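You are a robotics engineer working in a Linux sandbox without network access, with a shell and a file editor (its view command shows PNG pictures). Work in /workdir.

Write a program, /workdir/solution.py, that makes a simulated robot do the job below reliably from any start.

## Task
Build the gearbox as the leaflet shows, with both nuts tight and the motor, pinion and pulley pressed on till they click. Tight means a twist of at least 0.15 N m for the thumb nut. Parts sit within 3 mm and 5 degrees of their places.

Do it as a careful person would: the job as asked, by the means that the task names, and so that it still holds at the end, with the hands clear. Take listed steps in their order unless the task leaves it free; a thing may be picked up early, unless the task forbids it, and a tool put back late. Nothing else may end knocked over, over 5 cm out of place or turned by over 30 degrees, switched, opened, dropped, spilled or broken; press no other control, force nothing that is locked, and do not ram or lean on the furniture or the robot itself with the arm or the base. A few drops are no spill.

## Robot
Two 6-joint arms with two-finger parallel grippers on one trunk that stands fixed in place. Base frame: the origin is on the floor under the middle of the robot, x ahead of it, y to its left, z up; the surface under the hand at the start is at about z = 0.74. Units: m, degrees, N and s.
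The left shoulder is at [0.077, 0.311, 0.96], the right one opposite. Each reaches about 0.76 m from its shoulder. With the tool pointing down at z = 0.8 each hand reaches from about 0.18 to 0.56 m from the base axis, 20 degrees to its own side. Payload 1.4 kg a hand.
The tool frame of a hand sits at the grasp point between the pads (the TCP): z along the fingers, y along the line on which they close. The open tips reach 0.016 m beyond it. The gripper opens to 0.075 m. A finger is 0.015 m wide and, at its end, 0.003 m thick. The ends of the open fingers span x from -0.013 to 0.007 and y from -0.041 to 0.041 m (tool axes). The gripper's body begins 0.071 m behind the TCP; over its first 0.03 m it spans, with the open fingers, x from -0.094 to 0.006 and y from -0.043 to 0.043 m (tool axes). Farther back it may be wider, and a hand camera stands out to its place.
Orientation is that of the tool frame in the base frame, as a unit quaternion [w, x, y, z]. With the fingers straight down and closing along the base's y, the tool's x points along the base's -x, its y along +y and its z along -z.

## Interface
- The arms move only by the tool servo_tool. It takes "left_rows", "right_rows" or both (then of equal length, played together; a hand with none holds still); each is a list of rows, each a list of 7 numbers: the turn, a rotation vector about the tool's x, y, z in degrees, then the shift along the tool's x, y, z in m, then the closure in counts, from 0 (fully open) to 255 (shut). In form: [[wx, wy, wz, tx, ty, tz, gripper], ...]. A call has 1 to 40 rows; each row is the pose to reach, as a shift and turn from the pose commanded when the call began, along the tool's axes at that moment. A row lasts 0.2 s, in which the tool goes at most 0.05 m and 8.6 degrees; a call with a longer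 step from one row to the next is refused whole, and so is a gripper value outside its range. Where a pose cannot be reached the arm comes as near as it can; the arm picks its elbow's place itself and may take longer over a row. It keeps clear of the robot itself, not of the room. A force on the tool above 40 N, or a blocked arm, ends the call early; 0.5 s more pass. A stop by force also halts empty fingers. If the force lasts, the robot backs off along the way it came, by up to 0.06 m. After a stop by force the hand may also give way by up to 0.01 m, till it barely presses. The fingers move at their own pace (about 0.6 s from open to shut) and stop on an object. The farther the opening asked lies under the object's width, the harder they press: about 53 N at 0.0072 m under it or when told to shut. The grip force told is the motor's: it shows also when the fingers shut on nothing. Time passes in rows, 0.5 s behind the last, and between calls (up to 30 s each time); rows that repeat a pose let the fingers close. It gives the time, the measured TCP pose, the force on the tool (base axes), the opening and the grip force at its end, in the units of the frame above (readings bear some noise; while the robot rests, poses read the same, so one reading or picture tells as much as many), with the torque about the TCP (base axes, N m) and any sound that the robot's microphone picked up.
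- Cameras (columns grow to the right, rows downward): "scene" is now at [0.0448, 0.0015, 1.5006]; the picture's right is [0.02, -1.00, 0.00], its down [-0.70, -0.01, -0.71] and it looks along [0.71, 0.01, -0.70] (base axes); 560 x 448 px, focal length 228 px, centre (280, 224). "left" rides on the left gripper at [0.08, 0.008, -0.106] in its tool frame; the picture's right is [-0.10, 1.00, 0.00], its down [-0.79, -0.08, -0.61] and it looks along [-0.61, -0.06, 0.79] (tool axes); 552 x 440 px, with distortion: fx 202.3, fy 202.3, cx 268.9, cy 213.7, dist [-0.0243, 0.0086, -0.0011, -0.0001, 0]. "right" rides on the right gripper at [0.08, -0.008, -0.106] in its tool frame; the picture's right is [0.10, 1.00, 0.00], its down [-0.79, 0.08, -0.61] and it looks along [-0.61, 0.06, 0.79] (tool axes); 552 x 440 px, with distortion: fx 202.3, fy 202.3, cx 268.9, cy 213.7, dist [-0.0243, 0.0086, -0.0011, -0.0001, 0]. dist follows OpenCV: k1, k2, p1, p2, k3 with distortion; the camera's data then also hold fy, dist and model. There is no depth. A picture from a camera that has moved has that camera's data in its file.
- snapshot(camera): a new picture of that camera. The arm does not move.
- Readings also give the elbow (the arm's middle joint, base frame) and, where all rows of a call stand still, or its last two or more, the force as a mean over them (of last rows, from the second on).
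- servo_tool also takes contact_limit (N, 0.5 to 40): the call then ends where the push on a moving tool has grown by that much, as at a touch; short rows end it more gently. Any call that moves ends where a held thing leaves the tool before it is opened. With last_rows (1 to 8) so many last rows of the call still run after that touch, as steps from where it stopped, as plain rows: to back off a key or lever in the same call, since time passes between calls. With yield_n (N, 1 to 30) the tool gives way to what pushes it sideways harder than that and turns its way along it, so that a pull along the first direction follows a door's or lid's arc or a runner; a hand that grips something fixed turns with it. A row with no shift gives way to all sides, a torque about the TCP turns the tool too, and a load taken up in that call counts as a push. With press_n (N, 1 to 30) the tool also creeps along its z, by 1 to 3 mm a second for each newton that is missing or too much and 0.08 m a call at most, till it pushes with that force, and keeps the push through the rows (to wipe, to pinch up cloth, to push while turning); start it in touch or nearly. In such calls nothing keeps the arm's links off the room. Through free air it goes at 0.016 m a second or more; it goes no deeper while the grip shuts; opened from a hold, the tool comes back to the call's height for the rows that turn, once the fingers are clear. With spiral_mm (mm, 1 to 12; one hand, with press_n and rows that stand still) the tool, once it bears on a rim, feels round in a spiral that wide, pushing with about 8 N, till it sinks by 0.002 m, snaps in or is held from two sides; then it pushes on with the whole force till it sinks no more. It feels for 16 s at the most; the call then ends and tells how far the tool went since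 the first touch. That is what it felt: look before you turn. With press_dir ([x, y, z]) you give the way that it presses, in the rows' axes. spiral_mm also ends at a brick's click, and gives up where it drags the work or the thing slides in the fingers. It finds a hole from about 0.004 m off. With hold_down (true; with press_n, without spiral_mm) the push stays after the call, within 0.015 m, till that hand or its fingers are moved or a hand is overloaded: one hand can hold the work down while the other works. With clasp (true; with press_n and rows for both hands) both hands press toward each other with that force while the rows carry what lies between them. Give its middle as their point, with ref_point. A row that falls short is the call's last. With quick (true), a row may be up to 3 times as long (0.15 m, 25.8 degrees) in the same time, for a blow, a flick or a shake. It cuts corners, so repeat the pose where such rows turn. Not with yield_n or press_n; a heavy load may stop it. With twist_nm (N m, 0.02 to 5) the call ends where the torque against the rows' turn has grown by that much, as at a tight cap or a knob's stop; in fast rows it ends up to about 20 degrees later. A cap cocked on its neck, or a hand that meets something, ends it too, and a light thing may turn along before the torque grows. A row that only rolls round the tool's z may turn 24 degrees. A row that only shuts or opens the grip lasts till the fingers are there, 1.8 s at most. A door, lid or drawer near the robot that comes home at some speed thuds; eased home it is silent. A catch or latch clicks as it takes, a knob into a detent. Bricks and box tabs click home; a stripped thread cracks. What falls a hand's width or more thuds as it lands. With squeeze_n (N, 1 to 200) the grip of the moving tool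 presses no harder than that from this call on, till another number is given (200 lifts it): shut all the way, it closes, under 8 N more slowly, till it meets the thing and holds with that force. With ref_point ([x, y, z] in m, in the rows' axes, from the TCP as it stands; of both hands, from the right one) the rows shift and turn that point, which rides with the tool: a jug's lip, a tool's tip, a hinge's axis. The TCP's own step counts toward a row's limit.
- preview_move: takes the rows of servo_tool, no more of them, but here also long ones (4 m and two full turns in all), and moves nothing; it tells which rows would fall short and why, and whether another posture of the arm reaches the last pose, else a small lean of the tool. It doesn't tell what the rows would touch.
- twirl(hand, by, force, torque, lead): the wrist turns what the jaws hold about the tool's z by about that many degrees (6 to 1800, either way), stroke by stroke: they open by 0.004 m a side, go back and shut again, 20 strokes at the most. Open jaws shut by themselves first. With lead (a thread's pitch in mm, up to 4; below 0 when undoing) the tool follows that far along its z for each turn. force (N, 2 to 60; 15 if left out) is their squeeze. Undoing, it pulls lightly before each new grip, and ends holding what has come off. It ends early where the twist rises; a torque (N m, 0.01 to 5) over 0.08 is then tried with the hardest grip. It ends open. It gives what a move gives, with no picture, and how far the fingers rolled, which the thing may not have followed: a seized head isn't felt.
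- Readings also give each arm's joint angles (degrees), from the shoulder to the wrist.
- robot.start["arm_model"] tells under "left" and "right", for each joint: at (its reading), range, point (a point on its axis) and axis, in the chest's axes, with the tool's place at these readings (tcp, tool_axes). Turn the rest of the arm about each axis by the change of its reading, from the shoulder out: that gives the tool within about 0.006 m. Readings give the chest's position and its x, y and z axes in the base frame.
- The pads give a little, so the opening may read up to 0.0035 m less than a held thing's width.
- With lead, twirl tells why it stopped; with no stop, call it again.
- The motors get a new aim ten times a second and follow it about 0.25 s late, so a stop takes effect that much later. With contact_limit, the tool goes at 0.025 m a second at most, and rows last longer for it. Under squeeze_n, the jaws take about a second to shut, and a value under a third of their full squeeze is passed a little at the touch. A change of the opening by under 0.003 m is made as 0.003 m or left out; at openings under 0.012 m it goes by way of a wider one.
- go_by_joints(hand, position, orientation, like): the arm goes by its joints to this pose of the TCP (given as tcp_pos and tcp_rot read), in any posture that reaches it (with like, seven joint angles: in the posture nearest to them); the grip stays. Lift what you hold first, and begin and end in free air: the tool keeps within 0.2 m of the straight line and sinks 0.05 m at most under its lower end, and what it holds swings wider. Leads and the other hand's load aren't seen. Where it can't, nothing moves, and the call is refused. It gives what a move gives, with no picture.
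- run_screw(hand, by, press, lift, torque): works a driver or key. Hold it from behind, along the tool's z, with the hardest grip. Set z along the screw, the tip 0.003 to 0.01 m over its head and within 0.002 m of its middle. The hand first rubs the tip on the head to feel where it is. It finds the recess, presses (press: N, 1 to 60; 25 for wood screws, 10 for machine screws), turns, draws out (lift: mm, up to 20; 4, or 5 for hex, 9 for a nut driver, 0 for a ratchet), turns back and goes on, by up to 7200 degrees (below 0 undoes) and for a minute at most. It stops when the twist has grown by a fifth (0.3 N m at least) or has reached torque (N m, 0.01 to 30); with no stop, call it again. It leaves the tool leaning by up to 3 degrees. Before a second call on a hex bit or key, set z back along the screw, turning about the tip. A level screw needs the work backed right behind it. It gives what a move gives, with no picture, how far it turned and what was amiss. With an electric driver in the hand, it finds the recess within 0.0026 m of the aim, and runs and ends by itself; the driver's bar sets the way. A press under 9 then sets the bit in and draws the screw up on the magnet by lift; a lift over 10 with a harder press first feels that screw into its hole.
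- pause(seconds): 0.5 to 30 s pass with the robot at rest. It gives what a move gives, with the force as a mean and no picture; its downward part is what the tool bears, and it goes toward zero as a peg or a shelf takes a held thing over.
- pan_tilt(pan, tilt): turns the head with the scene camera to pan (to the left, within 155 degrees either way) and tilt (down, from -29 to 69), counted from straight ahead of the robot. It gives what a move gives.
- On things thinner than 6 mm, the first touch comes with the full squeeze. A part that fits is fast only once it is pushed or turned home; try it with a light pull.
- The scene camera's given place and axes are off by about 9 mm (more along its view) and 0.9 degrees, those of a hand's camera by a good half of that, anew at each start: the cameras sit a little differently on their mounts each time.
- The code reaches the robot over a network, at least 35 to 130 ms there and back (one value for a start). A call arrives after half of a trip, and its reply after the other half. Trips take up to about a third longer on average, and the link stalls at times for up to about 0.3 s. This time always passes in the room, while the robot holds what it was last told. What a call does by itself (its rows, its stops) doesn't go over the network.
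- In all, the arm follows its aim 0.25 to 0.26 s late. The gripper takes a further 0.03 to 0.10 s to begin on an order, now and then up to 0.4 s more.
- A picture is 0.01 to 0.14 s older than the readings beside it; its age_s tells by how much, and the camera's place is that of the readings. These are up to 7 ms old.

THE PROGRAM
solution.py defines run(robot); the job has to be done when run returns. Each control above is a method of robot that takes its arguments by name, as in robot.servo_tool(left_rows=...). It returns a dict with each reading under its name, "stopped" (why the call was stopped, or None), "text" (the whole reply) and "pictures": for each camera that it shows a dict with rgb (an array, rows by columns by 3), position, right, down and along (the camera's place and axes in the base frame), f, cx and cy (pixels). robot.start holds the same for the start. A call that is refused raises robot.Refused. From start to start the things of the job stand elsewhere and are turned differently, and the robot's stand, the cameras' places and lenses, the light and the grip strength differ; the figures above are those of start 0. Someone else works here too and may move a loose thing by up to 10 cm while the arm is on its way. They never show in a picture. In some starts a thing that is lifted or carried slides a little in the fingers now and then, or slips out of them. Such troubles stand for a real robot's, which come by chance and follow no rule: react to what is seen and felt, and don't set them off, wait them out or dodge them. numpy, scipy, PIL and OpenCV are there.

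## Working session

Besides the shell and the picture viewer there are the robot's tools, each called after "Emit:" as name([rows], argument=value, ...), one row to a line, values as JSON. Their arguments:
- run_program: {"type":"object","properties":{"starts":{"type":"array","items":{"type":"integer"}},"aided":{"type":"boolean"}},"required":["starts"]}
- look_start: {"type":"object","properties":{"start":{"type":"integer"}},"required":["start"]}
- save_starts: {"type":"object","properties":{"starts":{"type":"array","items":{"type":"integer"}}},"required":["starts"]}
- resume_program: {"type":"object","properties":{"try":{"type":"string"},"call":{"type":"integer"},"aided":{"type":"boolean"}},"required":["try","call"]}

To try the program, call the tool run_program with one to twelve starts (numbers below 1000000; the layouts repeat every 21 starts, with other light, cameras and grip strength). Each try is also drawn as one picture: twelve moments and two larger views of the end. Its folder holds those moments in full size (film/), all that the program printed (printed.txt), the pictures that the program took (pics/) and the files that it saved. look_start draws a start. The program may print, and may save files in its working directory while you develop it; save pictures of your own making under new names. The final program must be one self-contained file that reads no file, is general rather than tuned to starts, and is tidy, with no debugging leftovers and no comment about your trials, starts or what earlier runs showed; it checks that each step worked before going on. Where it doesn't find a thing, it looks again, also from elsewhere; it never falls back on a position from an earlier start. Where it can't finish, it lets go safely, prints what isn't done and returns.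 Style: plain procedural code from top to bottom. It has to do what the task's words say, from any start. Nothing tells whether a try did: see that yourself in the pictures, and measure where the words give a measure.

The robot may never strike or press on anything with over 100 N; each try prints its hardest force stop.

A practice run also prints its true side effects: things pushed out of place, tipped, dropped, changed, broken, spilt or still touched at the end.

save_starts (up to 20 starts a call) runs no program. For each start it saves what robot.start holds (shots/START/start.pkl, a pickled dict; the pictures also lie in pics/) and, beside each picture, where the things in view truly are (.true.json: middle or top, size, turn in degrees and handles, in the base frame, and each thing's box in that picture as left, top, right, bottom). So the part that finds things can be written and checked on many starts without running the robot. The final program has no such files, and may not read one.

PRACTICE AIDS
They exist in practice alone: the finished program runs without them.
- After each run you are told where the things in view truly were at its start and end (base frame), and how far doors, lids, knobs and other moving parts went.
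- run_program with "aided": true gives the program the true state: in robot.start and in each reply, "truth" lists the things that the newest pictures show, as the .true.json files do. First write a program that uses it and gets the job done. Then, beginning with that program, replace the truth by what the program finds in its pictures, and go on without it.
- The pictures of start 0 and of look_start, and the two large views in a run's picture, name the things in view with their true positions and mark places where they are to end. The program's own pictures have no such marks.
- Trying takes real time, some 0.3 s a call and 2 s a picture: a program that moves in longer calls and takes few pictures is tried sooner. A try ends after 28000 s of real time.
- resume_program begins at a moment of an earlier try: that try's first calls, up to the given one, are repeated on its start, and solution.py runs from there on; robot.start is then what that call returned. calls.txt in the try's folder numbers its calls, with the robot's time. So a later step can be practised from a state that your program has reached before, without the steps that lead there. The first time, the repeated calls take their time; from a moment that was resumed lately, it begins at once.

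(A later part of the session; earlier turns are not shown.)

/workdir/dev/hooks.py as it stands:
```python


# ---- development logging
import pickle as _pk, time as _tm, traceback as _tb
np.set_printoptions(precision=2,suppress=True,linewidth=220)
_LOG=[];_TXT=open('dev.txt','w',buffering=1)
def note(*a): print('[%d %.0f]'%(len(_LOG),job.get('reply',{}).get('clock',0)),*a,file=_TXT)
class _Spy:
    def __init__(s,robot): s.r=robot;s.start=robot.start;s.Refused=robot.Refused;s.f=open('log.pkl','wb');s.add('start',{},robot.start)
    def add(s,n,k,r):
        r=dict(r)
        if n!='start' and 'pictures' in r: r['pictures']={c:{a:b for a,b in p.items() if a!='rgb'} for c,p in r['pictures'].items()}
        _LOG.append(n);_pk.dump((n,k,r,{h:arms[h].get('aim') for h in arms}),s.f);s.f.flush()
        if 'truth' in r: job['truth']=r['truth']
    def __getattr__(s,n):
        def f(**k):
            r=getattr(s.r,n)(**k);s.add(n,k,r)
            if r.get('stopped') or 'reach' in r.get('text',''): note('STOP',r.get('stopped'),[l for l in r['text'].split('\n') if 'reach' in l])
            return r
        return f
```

```bash
cd /workdir && ls -la . src dev runs && wc -l src/*.py dev/*.py && cat dev/build.sh && cat src/a_shapes.py
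```

```text
.:
total 88
drwxr-xr-x  9 agent agent  4096 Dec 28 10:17 .
drwxr-xr-x 22 root  root   4096 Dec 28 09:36 ..
drwxr-xr-x  2 agent agent  4096 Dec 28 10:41 __pycache__
drwxr-xr-x  2 agent agent  4096 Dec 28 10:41 dev
drwxr-xr-x  2 agent agent  4096 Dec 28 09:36 pics
drwxr-xr-x 17 agent agent  4096 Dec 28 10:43 runs
drwxr-xr-x 22 agent agent  4096 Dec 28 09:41 shots
-rw-r--r--  1 agent agent 51872 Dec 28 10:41 solution.py
drwxr-xr-x  2 agent agent  4096 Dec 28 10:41 src
drwxr-xr-x  3 agent agent  4096 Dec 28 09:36 start0

dev:
total 171124
drwxr-xr-x 2 agent agent      4096 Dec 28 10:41 .
drwxr-xr-x 9 agent agent      4096 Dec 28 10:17 ..
-rw-r--r-- 1 agent agent 120642517 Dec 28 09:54 ba.pkl
-rw-r--r-- 1 agent agent      6174 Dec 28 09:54 ba.py
-rwxr-xr-x 1 agent agent       221 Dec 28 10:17 build.sh
-rw-r--r-- 1 agent agent       751 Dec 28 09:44 e1.py
-rw-r--r-- 1 agent agent      1243 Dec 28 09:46 e2.py
-rw-r--r-- 1 agent agent      1575 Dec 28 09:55 e3.py
-rw-r--r-- 1 agent agent      1846 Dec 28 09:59 e4.py
-rw-r--r-- 1 agent agent      1020 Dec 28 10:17 hooks.py
-rw-r--r-- 1 agent agent      2102 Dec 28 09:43 kin.py
-rw-r--r-- 1 agent agent      2177 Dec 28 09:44 lib0.py
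-rw-r--r-- 1 agent agent      1362 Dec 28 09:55 lib1.py
-rw-r--r-- 1 agent agent      2644 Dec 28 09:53 model0.py
-rw-r--r-- 1 agent agent       774 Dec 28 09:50 mont.py
-rw-r--r-- 1 agent agent      2696 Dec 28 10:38 off.py
-rw-r--r-- 1 agent agent       734 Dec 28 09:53 t1.py
-rw-r--r-- 1 agent agent      1553 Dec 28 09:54 t2.py
-rw-r--r-- 1 agent agent       572 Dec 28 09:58 t3.py
-rw-r--r-- 1 agent agent       863 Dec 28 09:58 t4.py
-rw-r--r-- 1 agent agent       879 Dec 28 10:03 t5.py
-rw-r--r-- 1 agent agent      1822 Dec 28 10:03 t6.py
-rw-r--r-- 1 agent agent       745 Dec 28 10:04 t7.py
-rw-r--r-- 1 agent agent       704 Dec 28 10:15 u1.py
-rw-r--r-- 1 agent agent      1458 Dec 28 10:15 u2.py
-rw-r--r-- 1 agent agent       855 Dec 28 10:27 u3.py
-rw-r--r-- 1 agent agent       964 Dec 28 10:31 u4.py
-rw-r--r-- 1 agent agent      3622 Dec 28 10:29 u5.py
-rw-r--r-- 1 agent agent      1363 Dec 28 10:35 u6.py
-rw-r--r-- 1 agent agent      1415 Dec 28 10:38 u7.py
-rw-r--r-- 1 agent agent       723 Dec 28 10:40 u8.py
-rw-r--r-- 1 agent agent  54439869 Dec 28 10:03 v6.pkl
-rw-r--r-- 1 agent agent      9763 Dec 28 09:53 vis.py
-rw-r--r-- 1 agent agent      2234 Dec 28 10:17 x1.py
-rw-r--r-- 1 agent agent      1695 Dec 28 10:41 x2.py

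runs:
total 68
drwxr-xr-x 17 agent agent 4096 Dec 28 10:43 .
drwxr-xr-x  9 agent agent 4096 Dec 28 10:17 ..
drwxr-xr-x  3 agent agent 4096 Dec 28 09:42 002_start1
drwxr-xr-x  4 agent agent 4096 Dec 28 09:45 003_start1
drwxr-xr-x  4 agent agent 4096 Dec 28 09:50 004_start1
drwxr-xr-x  4 agent agent 4096 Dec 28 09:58 005_start1
drwxr-xr-x  4 agent agent 4096 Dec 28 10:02 006_start1
drwxr-xr-x  4 agent agent 4096 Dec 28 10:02 006_start2
drwxr-xr-x  4 agent agent 4096 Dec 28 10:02 006_start3
drwxr-xr-x  4 agent agent 4096 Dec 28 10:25 007_start0
drwxr-xr-x  4 agent agent 4096 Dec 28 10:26 007_start1
drwxr-xr-x  4 agent agent 4096 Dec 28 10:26 007_start4
drwxr-xr-x  4 agent agent 4096 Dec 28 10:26 007_start5
drwxr-xr-x  4 agent agent 4096 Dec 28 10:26 007_start6
drwxr-xr-x  4 agent agent 4096 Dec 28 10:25 007_start7
drwxr-xr-x  4 agent agent 4096 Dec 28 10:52 008_start1
drwxr-xr-x  4 agent agent 4096 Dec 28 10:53 008_start5

src:
total 68
drwxr-xr-x 2 agent agent  4096 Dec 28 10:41 .
drwxr-xr-x 9 agent agent  4096 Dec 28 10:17 ..
-rw-r--r-- 1 agent agent  6461 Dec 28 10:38 a_shapes.py
-rw-r--r-- 1 agent agent  7669 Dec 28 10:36 b_state.py
-rw-r--r-- 1 agent agent 13350 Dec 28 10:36 c_vision.py
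-rw-r--r-- 1 agent agent  4892 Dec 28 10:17 d_motion.py
-rw-r--r-- 1 agent agent  7457 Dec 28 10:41 e_search.py
-rw-r--r-- 1 agent agent  6102 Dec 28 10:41 f_plan.py
-rw-r--r-- 1 agent agent  3226 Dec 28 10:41 g_skills.py
   167 src/a_shapes.py
   197 src/b_state.py
   265 src/c_vision.py
   128 src/d_motion.py
   146 src/e_search.py
   127 src/f_plan.py
    78 src/g_skills.py
    85 dev/ba.py
    15 dev/e1.py
    19 dev/e2.py
    32 dev/e3.py
    37 dev/e4.py
    20 dev/hooks.py
    42 dev/kin.py
    49 dev/lib0.py
    30 dev/lib1.py
    35 dev/model0.py
    16 dev/mont.py
    43 dev/off.py
    13 dev/t1.py
    31 dev/t2.py
    10 dev/t3.py
    17 dev/t4.py
    16 dev/t5.py
    33 dev/t6.py
    15 dev/t7.py
    14 dev/u1.py
    25 dev/u2.py
    14 dev/u3.py
    15 dev/u4.py
    57 dev/u5.py
    22 dev/u6.py
    24 dev/u7.py
    12 dev/u8.py
   192 dev/vis.py
    44 dev/x1.py
    31 dev/x2.py
  2116 total
#!/bin/sh
# build.sh [experiment]
cd /workdir
if [ -n "$1" ]; then cat src/[a-z]_*.py dev/hooks.py dev/$1.py > solution.py; else cat src/[a-z]_*.py > solution.py; fi
python3 -m py_compile solution.py && wc -l solution.py
"""Builds the gearbox of the leaflet.

Lengths are in millimetres. The bench frame sits on the middle of the green board, x away
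from the robot, y to its left, z up. One Kalman filter holds the poses of the board, the
plate, the parts and the cameras, and the errors of the joints; every picture corrects it by
fitting the edges of the known shapes.
"""
import cv2
import numpy as np
from scipy.spatial import ConvexHull
from scipy.spatial.transform import Rotation

HANDS = ("left", "right")
UP = np.array([0.0, 0.0, 1.0])


# ---------------------------------------------------------------- poses and shapes

def turn(vector):
    return cv2.Rodrigues(np.asarray(vector, float))[0]


def turn_vector(rotation):
    return Rotation.from_matrix(rotation[:3, :3]).as_rotvec()


def pose(place=(0, 0, 0), rotation=np.eye(3)):
    matrix = np.eye(4)
    matrix[:3, :3], matrix[:3, 3] = rotation, place
    return matrix


def yawed(degrees):
    return pose(rotation=turn(UP * np.radians(degrees)))


def inverse(matrix):
    return pose(-matrix[:3, 3] @ matrix[:3, :3], matrix[:3, :3].T)


def carried(matrix, points):
    return np.asarray(points, float) @ matrix[:3, :3].T + matrix[:3, 3]


def cross_matrix(vector):
    x, y, z = vector
    return np.array([[0, -z, y], [z, 0, -x], [-y, x, 0]])


def unit(vectors):
    return vectors / (np.linalg.norm(vectors, axis=-1, keepdims=True) + 1e-12)


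def solid(corners, stuff, edges="tbs", rough=1.0):
    """A convex solid; edges names those that pictures show well: top, bottom, sides."""
    corners = np.array(corners, float)
    hull = ConvexHull(corners)
    planes, face = np.unique(hull.equations.round(5), axis=0, return_inverse=True)
    low, high = corners.min(0), corners.max(0)
    lines, ribs = [], []
    for i, (triangle, neighbours) in enumerate(zip(hull.simplices, hull.neighbors)):
        for k, j in enumerate(neighbours):
            a, b = triangle[k - 1], triangle[k - 2]
            heights = corners[[a, b], 2]
            kind = "t" if heights.min() == high[2] else "b" if heights.max() == low[2] else "s"
            if face[i] < face[j]:
                ribs.append(corners[[a, b]])
                if kind in edges:
                    lines.append((a, b, face[i], face[j], "tbs".index(kind)))
    middle = (low + high) / 2
    radius = np.linalg.norm(corners - middle, axis=1).max()
    step = max(1.5, radius / 12)
    ribs = np.vstack([np.linspace(a, b, int(np.linalg.norm(b - a) / step) + 2) for a, b in ribs])
    ribs = ribs[np.unique((ribs / step).round(), axis=0, return_index=True)[1]]
    return dict(corners=corners, ribs=ribs, planes=planes, lines=np.array(lines, int).reshape(-1, 5),
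                stuff=stuff, rough=rough, middle=middle, half=(high - low) / 2, radius=radius)


def prism(outline, low, high, *looks):
    return solid([(x, y, z) for x, y in outline for z in (low, high)], *looks)


def box(x, y, half_x, half_y, *rest):
    return prism([(x + i * half_x, y + j * half_y) for i in (-1, 1) for j in (-1, 1)], *rest)


def circle(radius, count=24):
    angles = (np.arange(count) + 0.5) * 2 * np.pi / count
    return radius * np.c_[np.cos(angles), np.sin(angles)]


def rod(y, radius, *rest):
    return prism(circle(radius * 1.006) + (0, y), *rest)


def double_gear(radius, stuff):
    return [rod(0, radius, 9, 14, stuff, "tbs", 1.6), rod(0, 6.6, 0, 9, stuff, "bs", 1.6)]


def finger(side):
    """Tip and root of a finger in tool axes, with the pad at y = 0."""
    tip = [(6.7, 0, 16), (6.7, 2.85, 16), (-4.3, 0, 16), (-4.3, 2.6, 16)]
    waist = [(6.9, 0, -6), (6.9, 6.6, -6), (-24.5, 0, -6), (-24.5, 6.6, -6)]
    root = [(7, 0, -66), (7, 22, -47), (7, 22, -66), (-51, 0, -35), (-51, 9, -35),
            (-94, 0, -51), (-94, 10, -51), (-94, 0, -66), (-94, 10, -66)]
    return [solid(np.multiply(tip + waist, (1, side, 1)), "finger", "ts"),
            solid(np.multiply(waist + root, (1, side, 1)), "hand", "")]


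def palm():
    return [box(-44, 0, 50, 52, -101, -62, "hand", ""),
            prism(circle(34, 12) + (-43, 0), -215, -101, "hand", ""),
            box(86, 0, 19, 24, -130, -94, "lens", ""),
            box(30, 0, 45, 10, -150, -125, "lens", "")]


PEG = (-35, 165, 8)


def board():
    solids = [box(0, 0, 145, 300, -25, 0, "board", "t"),
              prism(circle(4.1) + PEG[:2], 0, PEG[2], "wood", "")]
    for i in (-1, 1):
        solids.append(box(100, 2.5 + i * 60, 14.75, 3, 0, 10, "wood"))
        for j in (-1, 1):
            solids.append(box(-5 + i * 39.5, 2.5 + j * 104.5, 3.4, 10.9, 0, 6, "wood"))
            solids.append(box(-5 + i * 28.6, 2.5 + j * 111.9, 7.5, 3.4, 0, 6, "wood"))
    return solids


PILLAR, POCKET, AXLE_1, AXLE_2, AXLE_3, AXLE_4 = 92.5, 62.5, 38.5, 12.5, -15.5, -45.5


def plate():
    return [box(0, 0, 34.7, 107.1, 0, 8, "metal", "t"),
            box(0, POCKET, 10.4, 12.9, 8, 21, "black"),
            box(27.3, POCKET, 3.1, 7.9, 8, 16, "terminal"),
            rod(PILLAR, 3, 8, 64, "steel", "s"), rod(-PILLAR, 3, 8, 64, "steel", "s"),
            rod(AXLE_1, 2, 8, 41, "steel", "s"), rod(AXLE_2, 2, 8, 33, "steel", "s"),
            rod(AXLE_3, 2, 11, 28, "steel", "s"), rod(AXLE_4, 2, 11, 31.5, "steel", "s"),
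            rod(AXLE_3, 5.9, 8, 11, "brass"), rod(AXLE_4, 5.9, 8, 11, "brass")]


def part_shapes():
    """Each part stands upright on its own origin."""
    can = np.clip(circle(10, 32), (-7.5, -10), (7.5, 10))
    sleeve = [rod(0, 7, 0, 40, "black")]
    nut = [rod(0, 11.8, 4, 14, "black"), rod(0, 7.5, 0, 4, "black", "bs")]
    return {
        "motor": [prism(can, 0, 23.5, "mirror", "bs"), prism(can, 23.5, 24, "metal", "t"),
                  rod(0, 1, 24, 34, "steel", "s")],
        "pinion": [rod(0, 6.6, 0, 10, "orange", "tbs", 1.6)],
        "long spacer": [rod(0, 6, 0, 19, "brass")],
        "short spacer": [rod(0, 6, 0, 11, "grey")],
        "red gear": [rod(0, 24.5, 0, 5, "red", "tbs", 1.6), rod(0, 5.4, 5, 41, "red", "ts"),
                     rod(0, 3, 41, 50, "red", "ts")],
        "blue gear": double_gear(22.5, "blue"),
        "yellow gear": double_gear(20.3, "yellow"),
        "white gear": double_gear(18.3, "white"),
        "first sleeve": sleeve,
        "second sleeve": sleeve,
        "bridge": [box(0, 0, 11, 104.4, 0, 5, "metal", "t")],
        "first nut": nut,
        "second nut": nut,
        "pulley": [rod(0, 17.8, 9, 12, "teal", "t"), rod(0, 15, 3, 9, "teal", ""),
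                   rod(0, 17.8, 0, 3, "teal", "b")],
    }
```

```bash
cd /workdir && cat src/b_state.py src/c_vision.py
```

```text
# ---------------------------------------------------------------- arms

JOINTS = [0, 1, 3, 4, 5, 6]
arms = {}


def set_up_arm(hand, start):
    model = start["arm_model"][hand]
    u, _, vt = np.linalg.svd(np.array(model["tool_axes"]).T)
    chest = np.array(start["chest position"])
    arms[hand] = dict(axes=unit(np.array(model["axis"], float)[JOINTS]),
                      points=(np.array(model["point"])[JOINTS] + chest) * 1000,
                      zero=np.radians(model["at"])[JOINTS],
                      limits=np.radians(model["range"])[JOINTS],
                      tool=pose((model["tcp"] + chest) * 1000, u @ vt))


def forward(hand, angles):
    """The tool's pose in the base frame, and each joint's twist (shift at the origin, turn)."""
    arm, link, axes, points = arms[hand], np.eye(4), [], []
    for axis, point, angle in zip(arm["axes"], arm["points"], angles - arm["zero"]):
        axes.append(link[:3, :3] @ axis)
        points.append(link[:3, :3] @ point + link[:3, 3])
        rotation = turn(axis * angle)
        link = link @ pose(point - rotation @ point, rotation)
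    return link @ arm["tool"], np.vstack([np.cross(points, axes).T, np.transpose(axes)])


def backward(hand, goal, angles):
    """Joint angles near the given ones for a tool pose in the base frame, and the miss."""
    for _ in range(25):
        tool, twists = forward(hand, angles)
        twists[:3] -= cross_matrix(tool[:3, 3]) @ twists[3:]
        twists[3:] *= 300
        miss = np.r_[goal[:3, 3] - tool[:3, 3], 300 * turn_vector(goal @ inverse(tool))]
        if np.abs(miss).max() < 0.005:
            break
        step = np.linalg.solve(twists.T @ twists + np.eye(6), twists.T @ miss)
        angles = angles + step / max(1, np.abs(step).max() / 0.4)
    return angles, np.linalg.norm(miss)


# ---------------------------------------------------------------- the filter

frames = {}
belief = dict(covariance=np.zeros((0, 0)))
SAG = np.radians(0.15)


def spread(shift, degrees):
    return np.r_[np.broadcast_to(shift, 3), np.radians(np.broadcast_to(degrees, 3))]


def new_slot(sigmas):
    old = belief["covariance"]
    belief["covariance"] = np.diag(np.r_[np.zeros(len(old)), np.square(sigmas)])
    belief["covariance"][:len(old), :len(old)] = old
    return slice(len(old), len(old) + len(sigmas))


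def set_frame(name, parent, local, sigmas, solids=None):
    """Adds a frame, or starts its estimate afresh."""
    frame = frames.setdefault(name, dict(solids=[]))
    if "slot" not in frame:
        frame["slot"] = new_slot(sigmas)
    frame.update(parent=parent, local=local, solids=frame["solids"] if solids is None else solids)
    belief["covariance"][frame["slot"]] = 0
    belief["covariance"][:, frame["slot"]] = 0
    doubt(name, sigmas)


def doubt(name, sigmas):
    slot = frames[name]["slot"]
    belief["covariance"][slot, slot] += np.diag(np.square(sigmas))


def set_up_hand(hand, start):
    set_up_arm(hand, start)
    slot = new_slot([np.radians(2)] * 6 + [SAG] * 6)
    frames[hand] = dict(parent="base", slot=slot, errors=np.zeros(12), solids=palm())
    for side in (-1, 1):
        frames[hand, side] = dict(parent=hand, solids=finger(side))
    read_arm(hand, start)
    mount = inverse(read_pose(hand, start)) @ camera_pose(start["pictures"][hand])
    set_up_camera(hand, hand, mount, 1)


def set_up_camera(camera, parent, mount, looseness):
    """A camera's place is least certain along its view."""
    set_frame(camera + " camera", parent, mount, looseness * spread(2.7, 0.4))
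    slot, depth = frames[camera + " camera"]["slot"], np.r_[7 * looseness * mount[:3, 2], 0, 0, 0]
    belief["covariance"][slot, slot] += np.outer(depth, depth)


def read_pose(hand, reply):
    rotation = Rotation.from_quat(np.roll(reply[hand + "_tcp_rot"], -1)).as_matrix()
    return pose(np.array(reply[hand + "_tcp_pos"]) * 1000, rotation)


def camera_pose(picture):
    u, _, vt = np.linalg.svd(np.array([picture[k] for k in ("right", "down", "along")]).T)
    return pose(np.array(picture["position"]) * 1000, u @ vt)


def read_arm(hand, reply):
    """Takes in a reading. The part of the joint errors that hangs on the posture fades."""
    arm, frame = arms[hand], frames[hand]
    rough = np.radians(reply[hand + "_joint angles"])[JOINTS]
    angles = backward(hand, read_pose(hand, reply), rough)[0]
    kept = np.exp(-np.linalg.norm(angles - arm.get("angles", angles)) / 0.6)
    slot = slice(frame["slot"].start + 6, frame["slot"].stop)
    covariance = belief["covariance"]
    covariance[slot] *= kept
    covariance[:, slot] *= kept
    covariance[slot, slot] += np.eye(6) * SAG ** 2 * (1 - kept ** 2)
    frame["errors"] = frame["errors"] * np.repeat([1, kept], 6)
    arm.update(angles=angles, gap=reply[hand + "_finger_gap"] * 1000)
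    for side in (-1, 1):
        frames[hand, side]["local"] = pose((0, side * arm["gap"] / 2, 0))


def joint_errors(hand):
    return frames[hand]["errors"].reshape(2, 6).sum(0)


def located(name):
    """A frame's pose on the bench, and how it twists with the filter's state."""
    if name is None:
        return np.eye(4), np.zeros((6, len(belief["covariance"])))
    frame = frames[name]
    parent, twists = located(frame["parent"])
    if name in HANDS:
        local, own = forward(name, arms[name]["angles"] + joint_errors(name))
        twists[:, frame["slot"]] = np.tile(own_twists(parent, parent) @ own, 2)
    else:
        local = frame["local"]
        if "slot" in frame:
            twists[:, frame["slot"]] = own_twists(parent, parent @ local)
    return parent @ local, twists


def own_twists(parent, child):
    twists = np.kron(np.eye(2), parent[:3, :3])
    twists[:3, 3:] = cross_matrix(child[:3, 3]) @ parent[:3, :3]
    return twists


def where(name, seen_from=None):
    return inverse(located(seen_from)[0]) @ located(name)[0]


def nudge(change):
    for name, frame in frames.items():
        if name in HANDS:
            frame["errors"] = frame["errors"] + change[frame["slot"]]
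        elif "slot" in frame:
            step, local = change[frame["slot"]], frame["local"]
            frame["local"] = pose(local[:3, 3] + step[:3], turn(step[3:]) @ local[:3, :3])


def relative(name, other):
    """A frame's pose in another, and how that pose changes with the filter's state."""
    (child, child_twists), (parent, parent_twists) = located(name), located(other)
    slopes = np.linalg.solve(own_twists(parent, child), child_twists - parent_twists)
    return inverse(parent) @ child, slopes


def attach(name, parent):
    local, slopes = relative(name, parent)
    change = np.eye(len(belief["covariance"]))
    change[frames[name]["slot"]] = slopes
    belief["covariance"] = change @ belief["covariance"] @ change.T
    frames[name].update(parent=parent, local=local)


def constrain(name, other, goal, sigmas):
    """Tells the filter that a frame lies at that pose in another, where the sigmas are finite."""
    local, slopes = relative(name, other)
    miss = np.r_[goal[:3, 3] - local[:3, 3], turn_vector(goal @ inverse(local))]
    told = np.isfinite(sigmas)
    slopes, covariance = slopes[told], belief["covariance"]
    expected = slopes @ covariance @ slopes.T + np.diag(np.square(sigmas[told]))
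    gain = np.linalg.solve(expected, slopes @ covariance).T
    belief["covariance"] = covariance - gain @ expected @ gain.T
    nudge(gain @ miss[told])


def remembered():
    return {name: dict(frame) for name, frame in frames.items()}, belief["covariance"].copy()


def recall(memory):
    frames.clear()
    frames.update({name: dict(frame) for name, frame in memory[0].items()})
    belief["covariance"] = memory[1].copy()


# ---------------------------------------------------------------- pictures

# Means and spreads of log(red / green), log(blue / green) and log(brightness / the board's).
COLOURS = {
    "board": ((-0.33, -0.43, 0.0), (0.11, 0.13, 0.3)),
    "room": ((0.08, -0.17, 0.2), (0.08, 0.13, 0.5)),
    "finger": ((0.02, -0.17, -1.05), (0.08, 0.12, 0.35)),
    "wood": ((0.15, -0.37, 0.1), (0.08, 0.15, 0.5)),
    "metal": ((0.02, -0.04, 0.36), (0.07, 0.09, 0.25)),
    "steel": ((-0.05, -0.17, -0.1), (0.1, 0.14, 0.5)),
    "mirror": ((-0.15, -0.3, -0.1), (0.22, 0.25, 0.45)),
    "terminal": ((-0.4, -0.25, -0.7), (0.3, 0.15, 0.6)),
    "black": ((0.0, -0.1, -1.3), (0.11, 0.14, 0.35)),
    "grey": ((-0.06, -0.08, -0.35), (0.08, 0.1, 0.45)),
    "white": ((0.0, -0.04, 0.5), (0.06, 0.08, 0.3)),
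    "brass": ((0.11, -1.15, -0.5), (0.15, 0.33, 0.35)),
    "yellow": ((0.15, -1.27, 0.1), (0.09, 0.24, 0.4)),
    "orange": ((0.58, -0.82, -0.4), (0.17, 0.2, 0.5)),
    "red": ((1.04, -0.13, -0.37), (0.27, 0.12, 0.4)),
    "blue": ((-0.48, 0.49, -0.1), (0.14, 0.15, 0.4)),
    "teal": ((-0.8, -0.39, -0.4), (0.17, 0.11, 0.5)),
}


def tints(light):
    """The measures of COLOURS, from linear light."""
    levels = 255 * np.maximum(light, 0) ** 0.45 + 12
    red, green, blue = np.moveaxis(np.log(levels), -1, 0)
    return np.stack([red - green, blue - green, np.log(levels.mean(-1))], -1)


def likeness(tint, stuff):
    mean, sigma = COLOURS[stuff]
    return 1 / (1 + (np.square((tint - mean) / sigma).sum(-1) / 7) ** 2)


def make_view(camera, picture):
    light = cv2.GaussianBlur((picture["rgb"] / 255).astype(np.float32) ** 2.2, (0, 0), 0.6)
    tint = tints(light)
    green = (tint[..., 0] < -0.13) & (tint[..., 1] < -0.2) & (tint[..., 0] - tint[..., 1] > -0.15)
    tint[..., 2] -= np.median(tint[green, 2]) if green.any() else 0
    return dict(frame=camera + " camera", light=light, tint=tint, green=green,
                focal=np.array([picture["f"], picture.get("fy", picture["f"])]),
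                centre=np.array([picture["cx"], picture["cy"]]),
                lens=np.array(picture.get("dist", np.zeros(5)), float))


def distorted(view, flat):
    k1, k2, p1, p2, k3 = view["lens"]
    x, y = flat[..., 0], flat[..., 1]
    r2 = np.minimum(x * x + y * y, 4)
    k = 1 + r2 * (k1 + r2 * (k2 + r2 * k3))
    return np.stack([x * k + 2 * p1 * x * y + p2 * (r2 + 2 * x * x),
                     y * k + 2 * p2 * x * y + p1 * (r2 + 2 * y * y)], -1)


def project(view, eye, points):
    seen = (points - eye[:3, 3]) @ eye[:3, :3]
    flat = seen[..., :2] / np.maximum(seen[..., 2:], 1)
    return distorted(view, flat) * view["focal"] + view["centre"]


def rays(view, eye, pixels):
    flat = goal = (pixels - view["centre"]) / view["focal"]
    for _ in range(4):
        flat = flat + goal - distorted(view, flat)
    return unit(np.c_[flat, np.ones(len(flat))] @ eye[:3, :3].T)


def in_picture(view, pixels, margin=6):
    size = np.array(view["green"].shape[::-1])
    return ((pixels > margin) & (pixels < size - 1 - margin)).all(-1)


def scenery(left_out=()):
    """All solids, each with its frame's name and pose."""
    return [(name, place, shape) for name, frame in frames.items()
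            if frame["solids"] and name not in left_out
            for place in [where(name)] for shape in frame["solids"]]


def cast(origin, directions, solids, swell=0.0):
    """Distance, solid number and face normal of each ray's first hit."""
    depth, hit = np.full(len(directions), np.inf), np.full(len(directions), -1)
    normal = np.zeros_like(directions)
    for number, (_, place, shape) in enumerate(solids):
        offset = carried(place, shape["middle"]) - origin
        outside = offset @ offset - (shape["radius"] + 4) ** 2
        near = np.flatnonzero(directions @ offset > (np.sqrt(outside) if outside > 0 else -np.inf))
        if not len(near) or (shape["stuff"] == "lens" and outside < 0):
            continue
        normals = shape["planes"][:, :3] @ place[:3, :3].T
        margin = 2.5 if shape["stuff"] == "hand" else swell
        height = normals @ (origin - place[:3, 3]) + shape["planes"][:, 3] - margin
        slope = directions[near] @ normals.T + 1e-12
        entries = np.where(slope < 0, -height / slope, -np.inf)
        entry = entries.max(1)
        leave = np.where(slope > 0, -height / slope, np.inf).min(1)
        first = (0 < entry) & (entry < np.minimum(leave, depth[near]))
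        depth[near[first]], hit[near[first]] = entry[first], number
        normal[near[first]] = normals[entries[first].argmax(1)]
    return depth, hit, normal


def subset(table, kept):
    return {key: column[kept] for key, column in table.items()}


def outline_points(shape, eye, focal):
    """Points, directions and stretch numbers along the edges that a solid shows to the eye."""
    planes, lines = shape["planes"], shape["lines"]
    front = planes[:, :3] @ eye + planes[:, 3] > 0
    sharp = (planes[lines[:, 2], :3] * planes[lines[:, 3], :3]).sum(1) < 0.6
    one, two = front[lines[:, 2]], front[lines[:, 3]]
    lines = lines[(one != two) | (one & sharp & (shape["stuff"] != "finger"))]
    starts = shape["corners"][lines[:, 0]]
    spans = shape["corners"][lines[:, 1]] - starts
    step = min(np.linalg.norm(eye - shape["middle"]), 300) / focal * (2 + shape["radius"] / 100)
    ends = np.cumsum(np.r_[0, np.linalg.norm(spans, axis=1)])
    marks = np.arange(step / 2, ends[-1], step)
    line = np.searchsorted(ends, marks) - 1
    share = (marks - ends[line]) / (ends[line + 1] - ends[line])
    x, y, _ = ((starts + spans / 2 - shape["middle"]) / shape["half"]).T
    stretch = 4 * lines[:, 4] + 2 * (x + 0.9 * y > 0) + (y > 0.9 * x)
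    return starts[line] + share[:, None] * spans[line], unit(spans)[line], stretch[line]


def expected_edges(view, solids):
    """The edge points that should show in the picture, with what lies on either side."""
    eye, pieces = where(view["frame"]), []
    for number, (_, place, shape) in enumerate(solids):
        local, along, stretch = outline_points(shape, carried(inverse(place), eye[:3, 3]),
                                               view["focal"][0])
        pieces.append((local, carried(place, local), along @ place[:3, :3].T,
                       np.full(len(local), number), 12 * number + stretch))
    edges = dict(zip(("local", "point", "along", "solid", "stretch"),
                     map(np.concatenate, zip(*pieces))))
    edges["pixel"] = project(view, eye, edges["point"])
    sight = edges["point"] - eye[:3, 3]
    edges = subset(edges, in_picture(view, edges["pixel"]) & (sight @ eye[:3, 2] > 20))
    sight = edges["point"] - eye[:3, 3]
    depth = cast(eye[:3, 3], unit(sight), solids, -0.2)[0]
    edges = subset(edges, depth > np.linalg.norm(sight, axis=1) - 0.4)
    along = unit(project(view, eye, edges["point"] + 0.1 * edges["along"]) - edges["pixel"])
    edges["across"] = along[:, ::-1] * (1, -1)
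    beside = [edges["pixel"] + s * edges["across"] for s in (-0.7, 0.7, -2.2, 2.2)]
    _, hit, normal = cast(eye[:3, 3], rays(view, eye, np.vstack(beside)), solids)
    stuff = np.array([shape["stuff"] for _, _, shape in solids] + ["room"])[hit].reshape(4, -1)
    normal = normal.reshape(4, -1, 3)
    edges["stuff"] = stuff[:2].T
    edges["clean"] = (stuff[:2] == stuff[2:]).all(0)
    edges["frame"] = np.array([list(frames).index(name) for name, _, _ in solids])[edges["solid"]]
    edges["rough"] = np.array([shape["rough"] for _, _, shape in solids])[edges["solid"]]
    dark = np.isin(stuff[:2], ("black", "finger")).all(0)
    marked = (stuff[0] != stuff[1]) | ((normal[0] * normal[1]).sum(1) < 0.6)
    return subset(edges, marked & ~dark & ~np.isin(stuff, ("hand", "lens")).any(0))


def sampled(image, pixels):
    pixels = pixels.astype(np.float32)
    return cv2.remap(image, pixels[..., 0], pixels[..., 1], cv2.INTER_CUBIC,
                     borderMode=cv2.BORDER_REPLICATE)


def find_edges(view, edges, reach):
    """For each expected point, the offsets of the three likeliest edges across it."""
    widest = int(reach.max() + 3)
    offsets = np.arange(-widest, widest + 0.1, 0.5)
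    across = edges["across"]
    line = edges["pixel"][:, None] + offsets[:, None] * across[:, None]
    aside = 0.8 * across[:, None, ::-1] * (1, -1)
    profile = (sampled(view["light"], line + aside) + sampled(view["light"], line - aside)) / 2
    slope = np.linalg.norm(profile[:, 2:] - profile[:, :-2], axis=2)
    before, peak, after = slope[:, 2:-4], slope[:, 3:-3], slope[:, 4:-2]
    offsets = offsets[4:-4]
    score = peak * 115 / (np.abs(profile[:, 4:-4]).mean(2) + 0.01) ** 0.55
    score *= (peak > before) & (peak >= after) & (np.abs(offsets) <= reach[:, None])
    colours = np.array([[COLOURS[stuff] for stuff in pair] for pair in edges["stuff"]])
    sigma = np.linalg.norm(colours[:, :, 1], axis=1)
    contrast = (colours[:, 1, 0] - colours[:, 0, 0]) / sigma
    strength = np.square(contrast).sum(1, keepdims=True)
    tint = tints(profile)
    shown = ((tint[:, 8:] - tint[:, :-8]) * (contrast / sigma)[:, None]).sum(2) / (strength + 1e-6)
    score *= np.where(strength > 4, np.clip((shown - 0.08) / 0.3, 0, 1), 1)
    best = np.argsort(-score, axis=1)[:, :3]
    found = offsets + 0.25 * (before - after) / np.minimum(before - 2 * peak + after, -1e-9)
    found, score = np.take_along_axis(found, best, 1), np.take_along_axis(score, best, 1)
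    return np.where((score > 0.3 * score[:, :1]) & (score > 4), found, 1e3)


def edge_slopes(view, edges):
    """Where the edge points now fall, across their edges, and how that hangs on the state."""
    eye, eye_twists = located(view["frame"])
    moved = np.zeros(len(edges["frame"]))
    slopes = np.zeros((len(moved), len(belief["covariance"])))
    for number in np.unique(edges["frame"]):
        own = edges["frame"] == number
        place, twists = located(list(frames)[number])
        points, across = carried(place, edges["local"][own]), edges["across"][own]
        moved[own] = ((project(view, eye, points) - edges["pixel"][own]) * across).sum(1)
        seen = (points - eye[:3, 3]) @ eye[:3, :3]
        pull = across * view["focal"] / seen[:, 2:]
        pull = np.c_[pull, -(pull * seen[:, :2]).sum(1) / seen[:, 2]] @ eye[:3, :3].T
        slopes[own] = np.c_[pull, np.cross(points, pull)] @ (twists - eye_twists)
    return moved, slopes


def fit(view, first_step=None):
    """Corrects the filter by a picture; returns the edge points with their misses in pixels."""
    prior = belief["covariance"]
    change = np.zeros(len(prior)) if first_step is None else first_step
    nudge(change)
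    for widest in (8, 5, 3, 1.7, 1, 0.5):
        edges = expected_edges(view, scenery())
        if not len(edges["frame"]):
            return dict(edges, miss=np.zeros(0))
        slopes = edge_slopes(view, edges)[1]
        sigma = np.sqrt(((slopes @ prior) * slopes).sum(1) + 0.25)
        if sigma.max() < 0.7 * widest:
            continue
        sigma = np.minimum(sigma, widest)
        found = find_edges(view, edges, 2.5 * sigma + 1.7)
        _, stretch, count = np.unique(edges["stretch"], return_inverse=True, return_counts=True)
        scale = sigma * edges["rough"]
        trust = np.where(edges["clean"], 1, 0.25) / (1 + count[stretch] / 10) / scale ** 2
        trust[(sigma > 2.5) & ~np.isin(edges["stuff"], ("board", "finger")).any(1)] *= 0.2
        for slack in (2, 1.5, 1, 1, 1):
            moved, slopes = edge_slopes(view, edges)
            misses = moved[:, None] - found
            miss = misses[np.arange(len(misses)), np.abs(misses).argmin(1)]
            weight = trust / (1 + (miss / (scale * slack)) ** 2) ** 2
            information = slopes.T @ (slopes * weight[:, None])
            posterior = np.linalg.solve(np.eye(len(prior)) + prior @ information, prior)
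            step = posterior @ (information @ change - slopes.T @ (weight * miss)) - change
            nudge(step)
            change = change + step
    belief["covariance"] = (posterior + posterior.T) / 2
    view["eye"] = where(view["frame"])
    return dict(edges, miss=miss / edges["rough"])


def agreement(edges, name):
    """The share of a frame's edge points that the picture bears out, and their number."""
    own = edges["frame"] == list(frames).index(name)
    return (np.abs(edges["miss"][own]) < 0.7).sum() / max(own.sum(), 1), own.sum()


def coarse_step(view):
    """The change of state that lays the board over the green of the picture."""
    eye, twists = located(view["frame"])
    green = np.where(view["green"][::4, ::4], 1, -1).astype(np.float32)
    pixels = np.argwhere(np.ones_like(green))[:, ::-1] * 4.0
    solids = scenery()
    hit = cast(eye[:3, 3], rays(view, eye, pixels), solids)[1]
    worth = {"board": 1, "hand": 0, "finger": 0, "lens": 0}
    expected = np.array([worth.get(shape["stuff"], -1) for _, _, shape in solids] + [-1])[hit]
    match = cv2.matchTemplate(green, expected.reshape(green.shape)[10:-10, 10:-10].astype(np.float32),
                              cv2.TM_CCORR)
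    shift = (np.array(cv2.minMaxLoc(match)[3]) - 10) * 4.0
    spot = pixels[expected > 0].mean(0)
    seen, wanted = rays(view, eye, np.array([spot + shift, spot]))
    gain = belief["covariance"] @ twists.T
    return gain[:, 3:] @ np.linalg.solve(twists[3:] @ gain[:, 3:], np.cross(seen, wanted))
```

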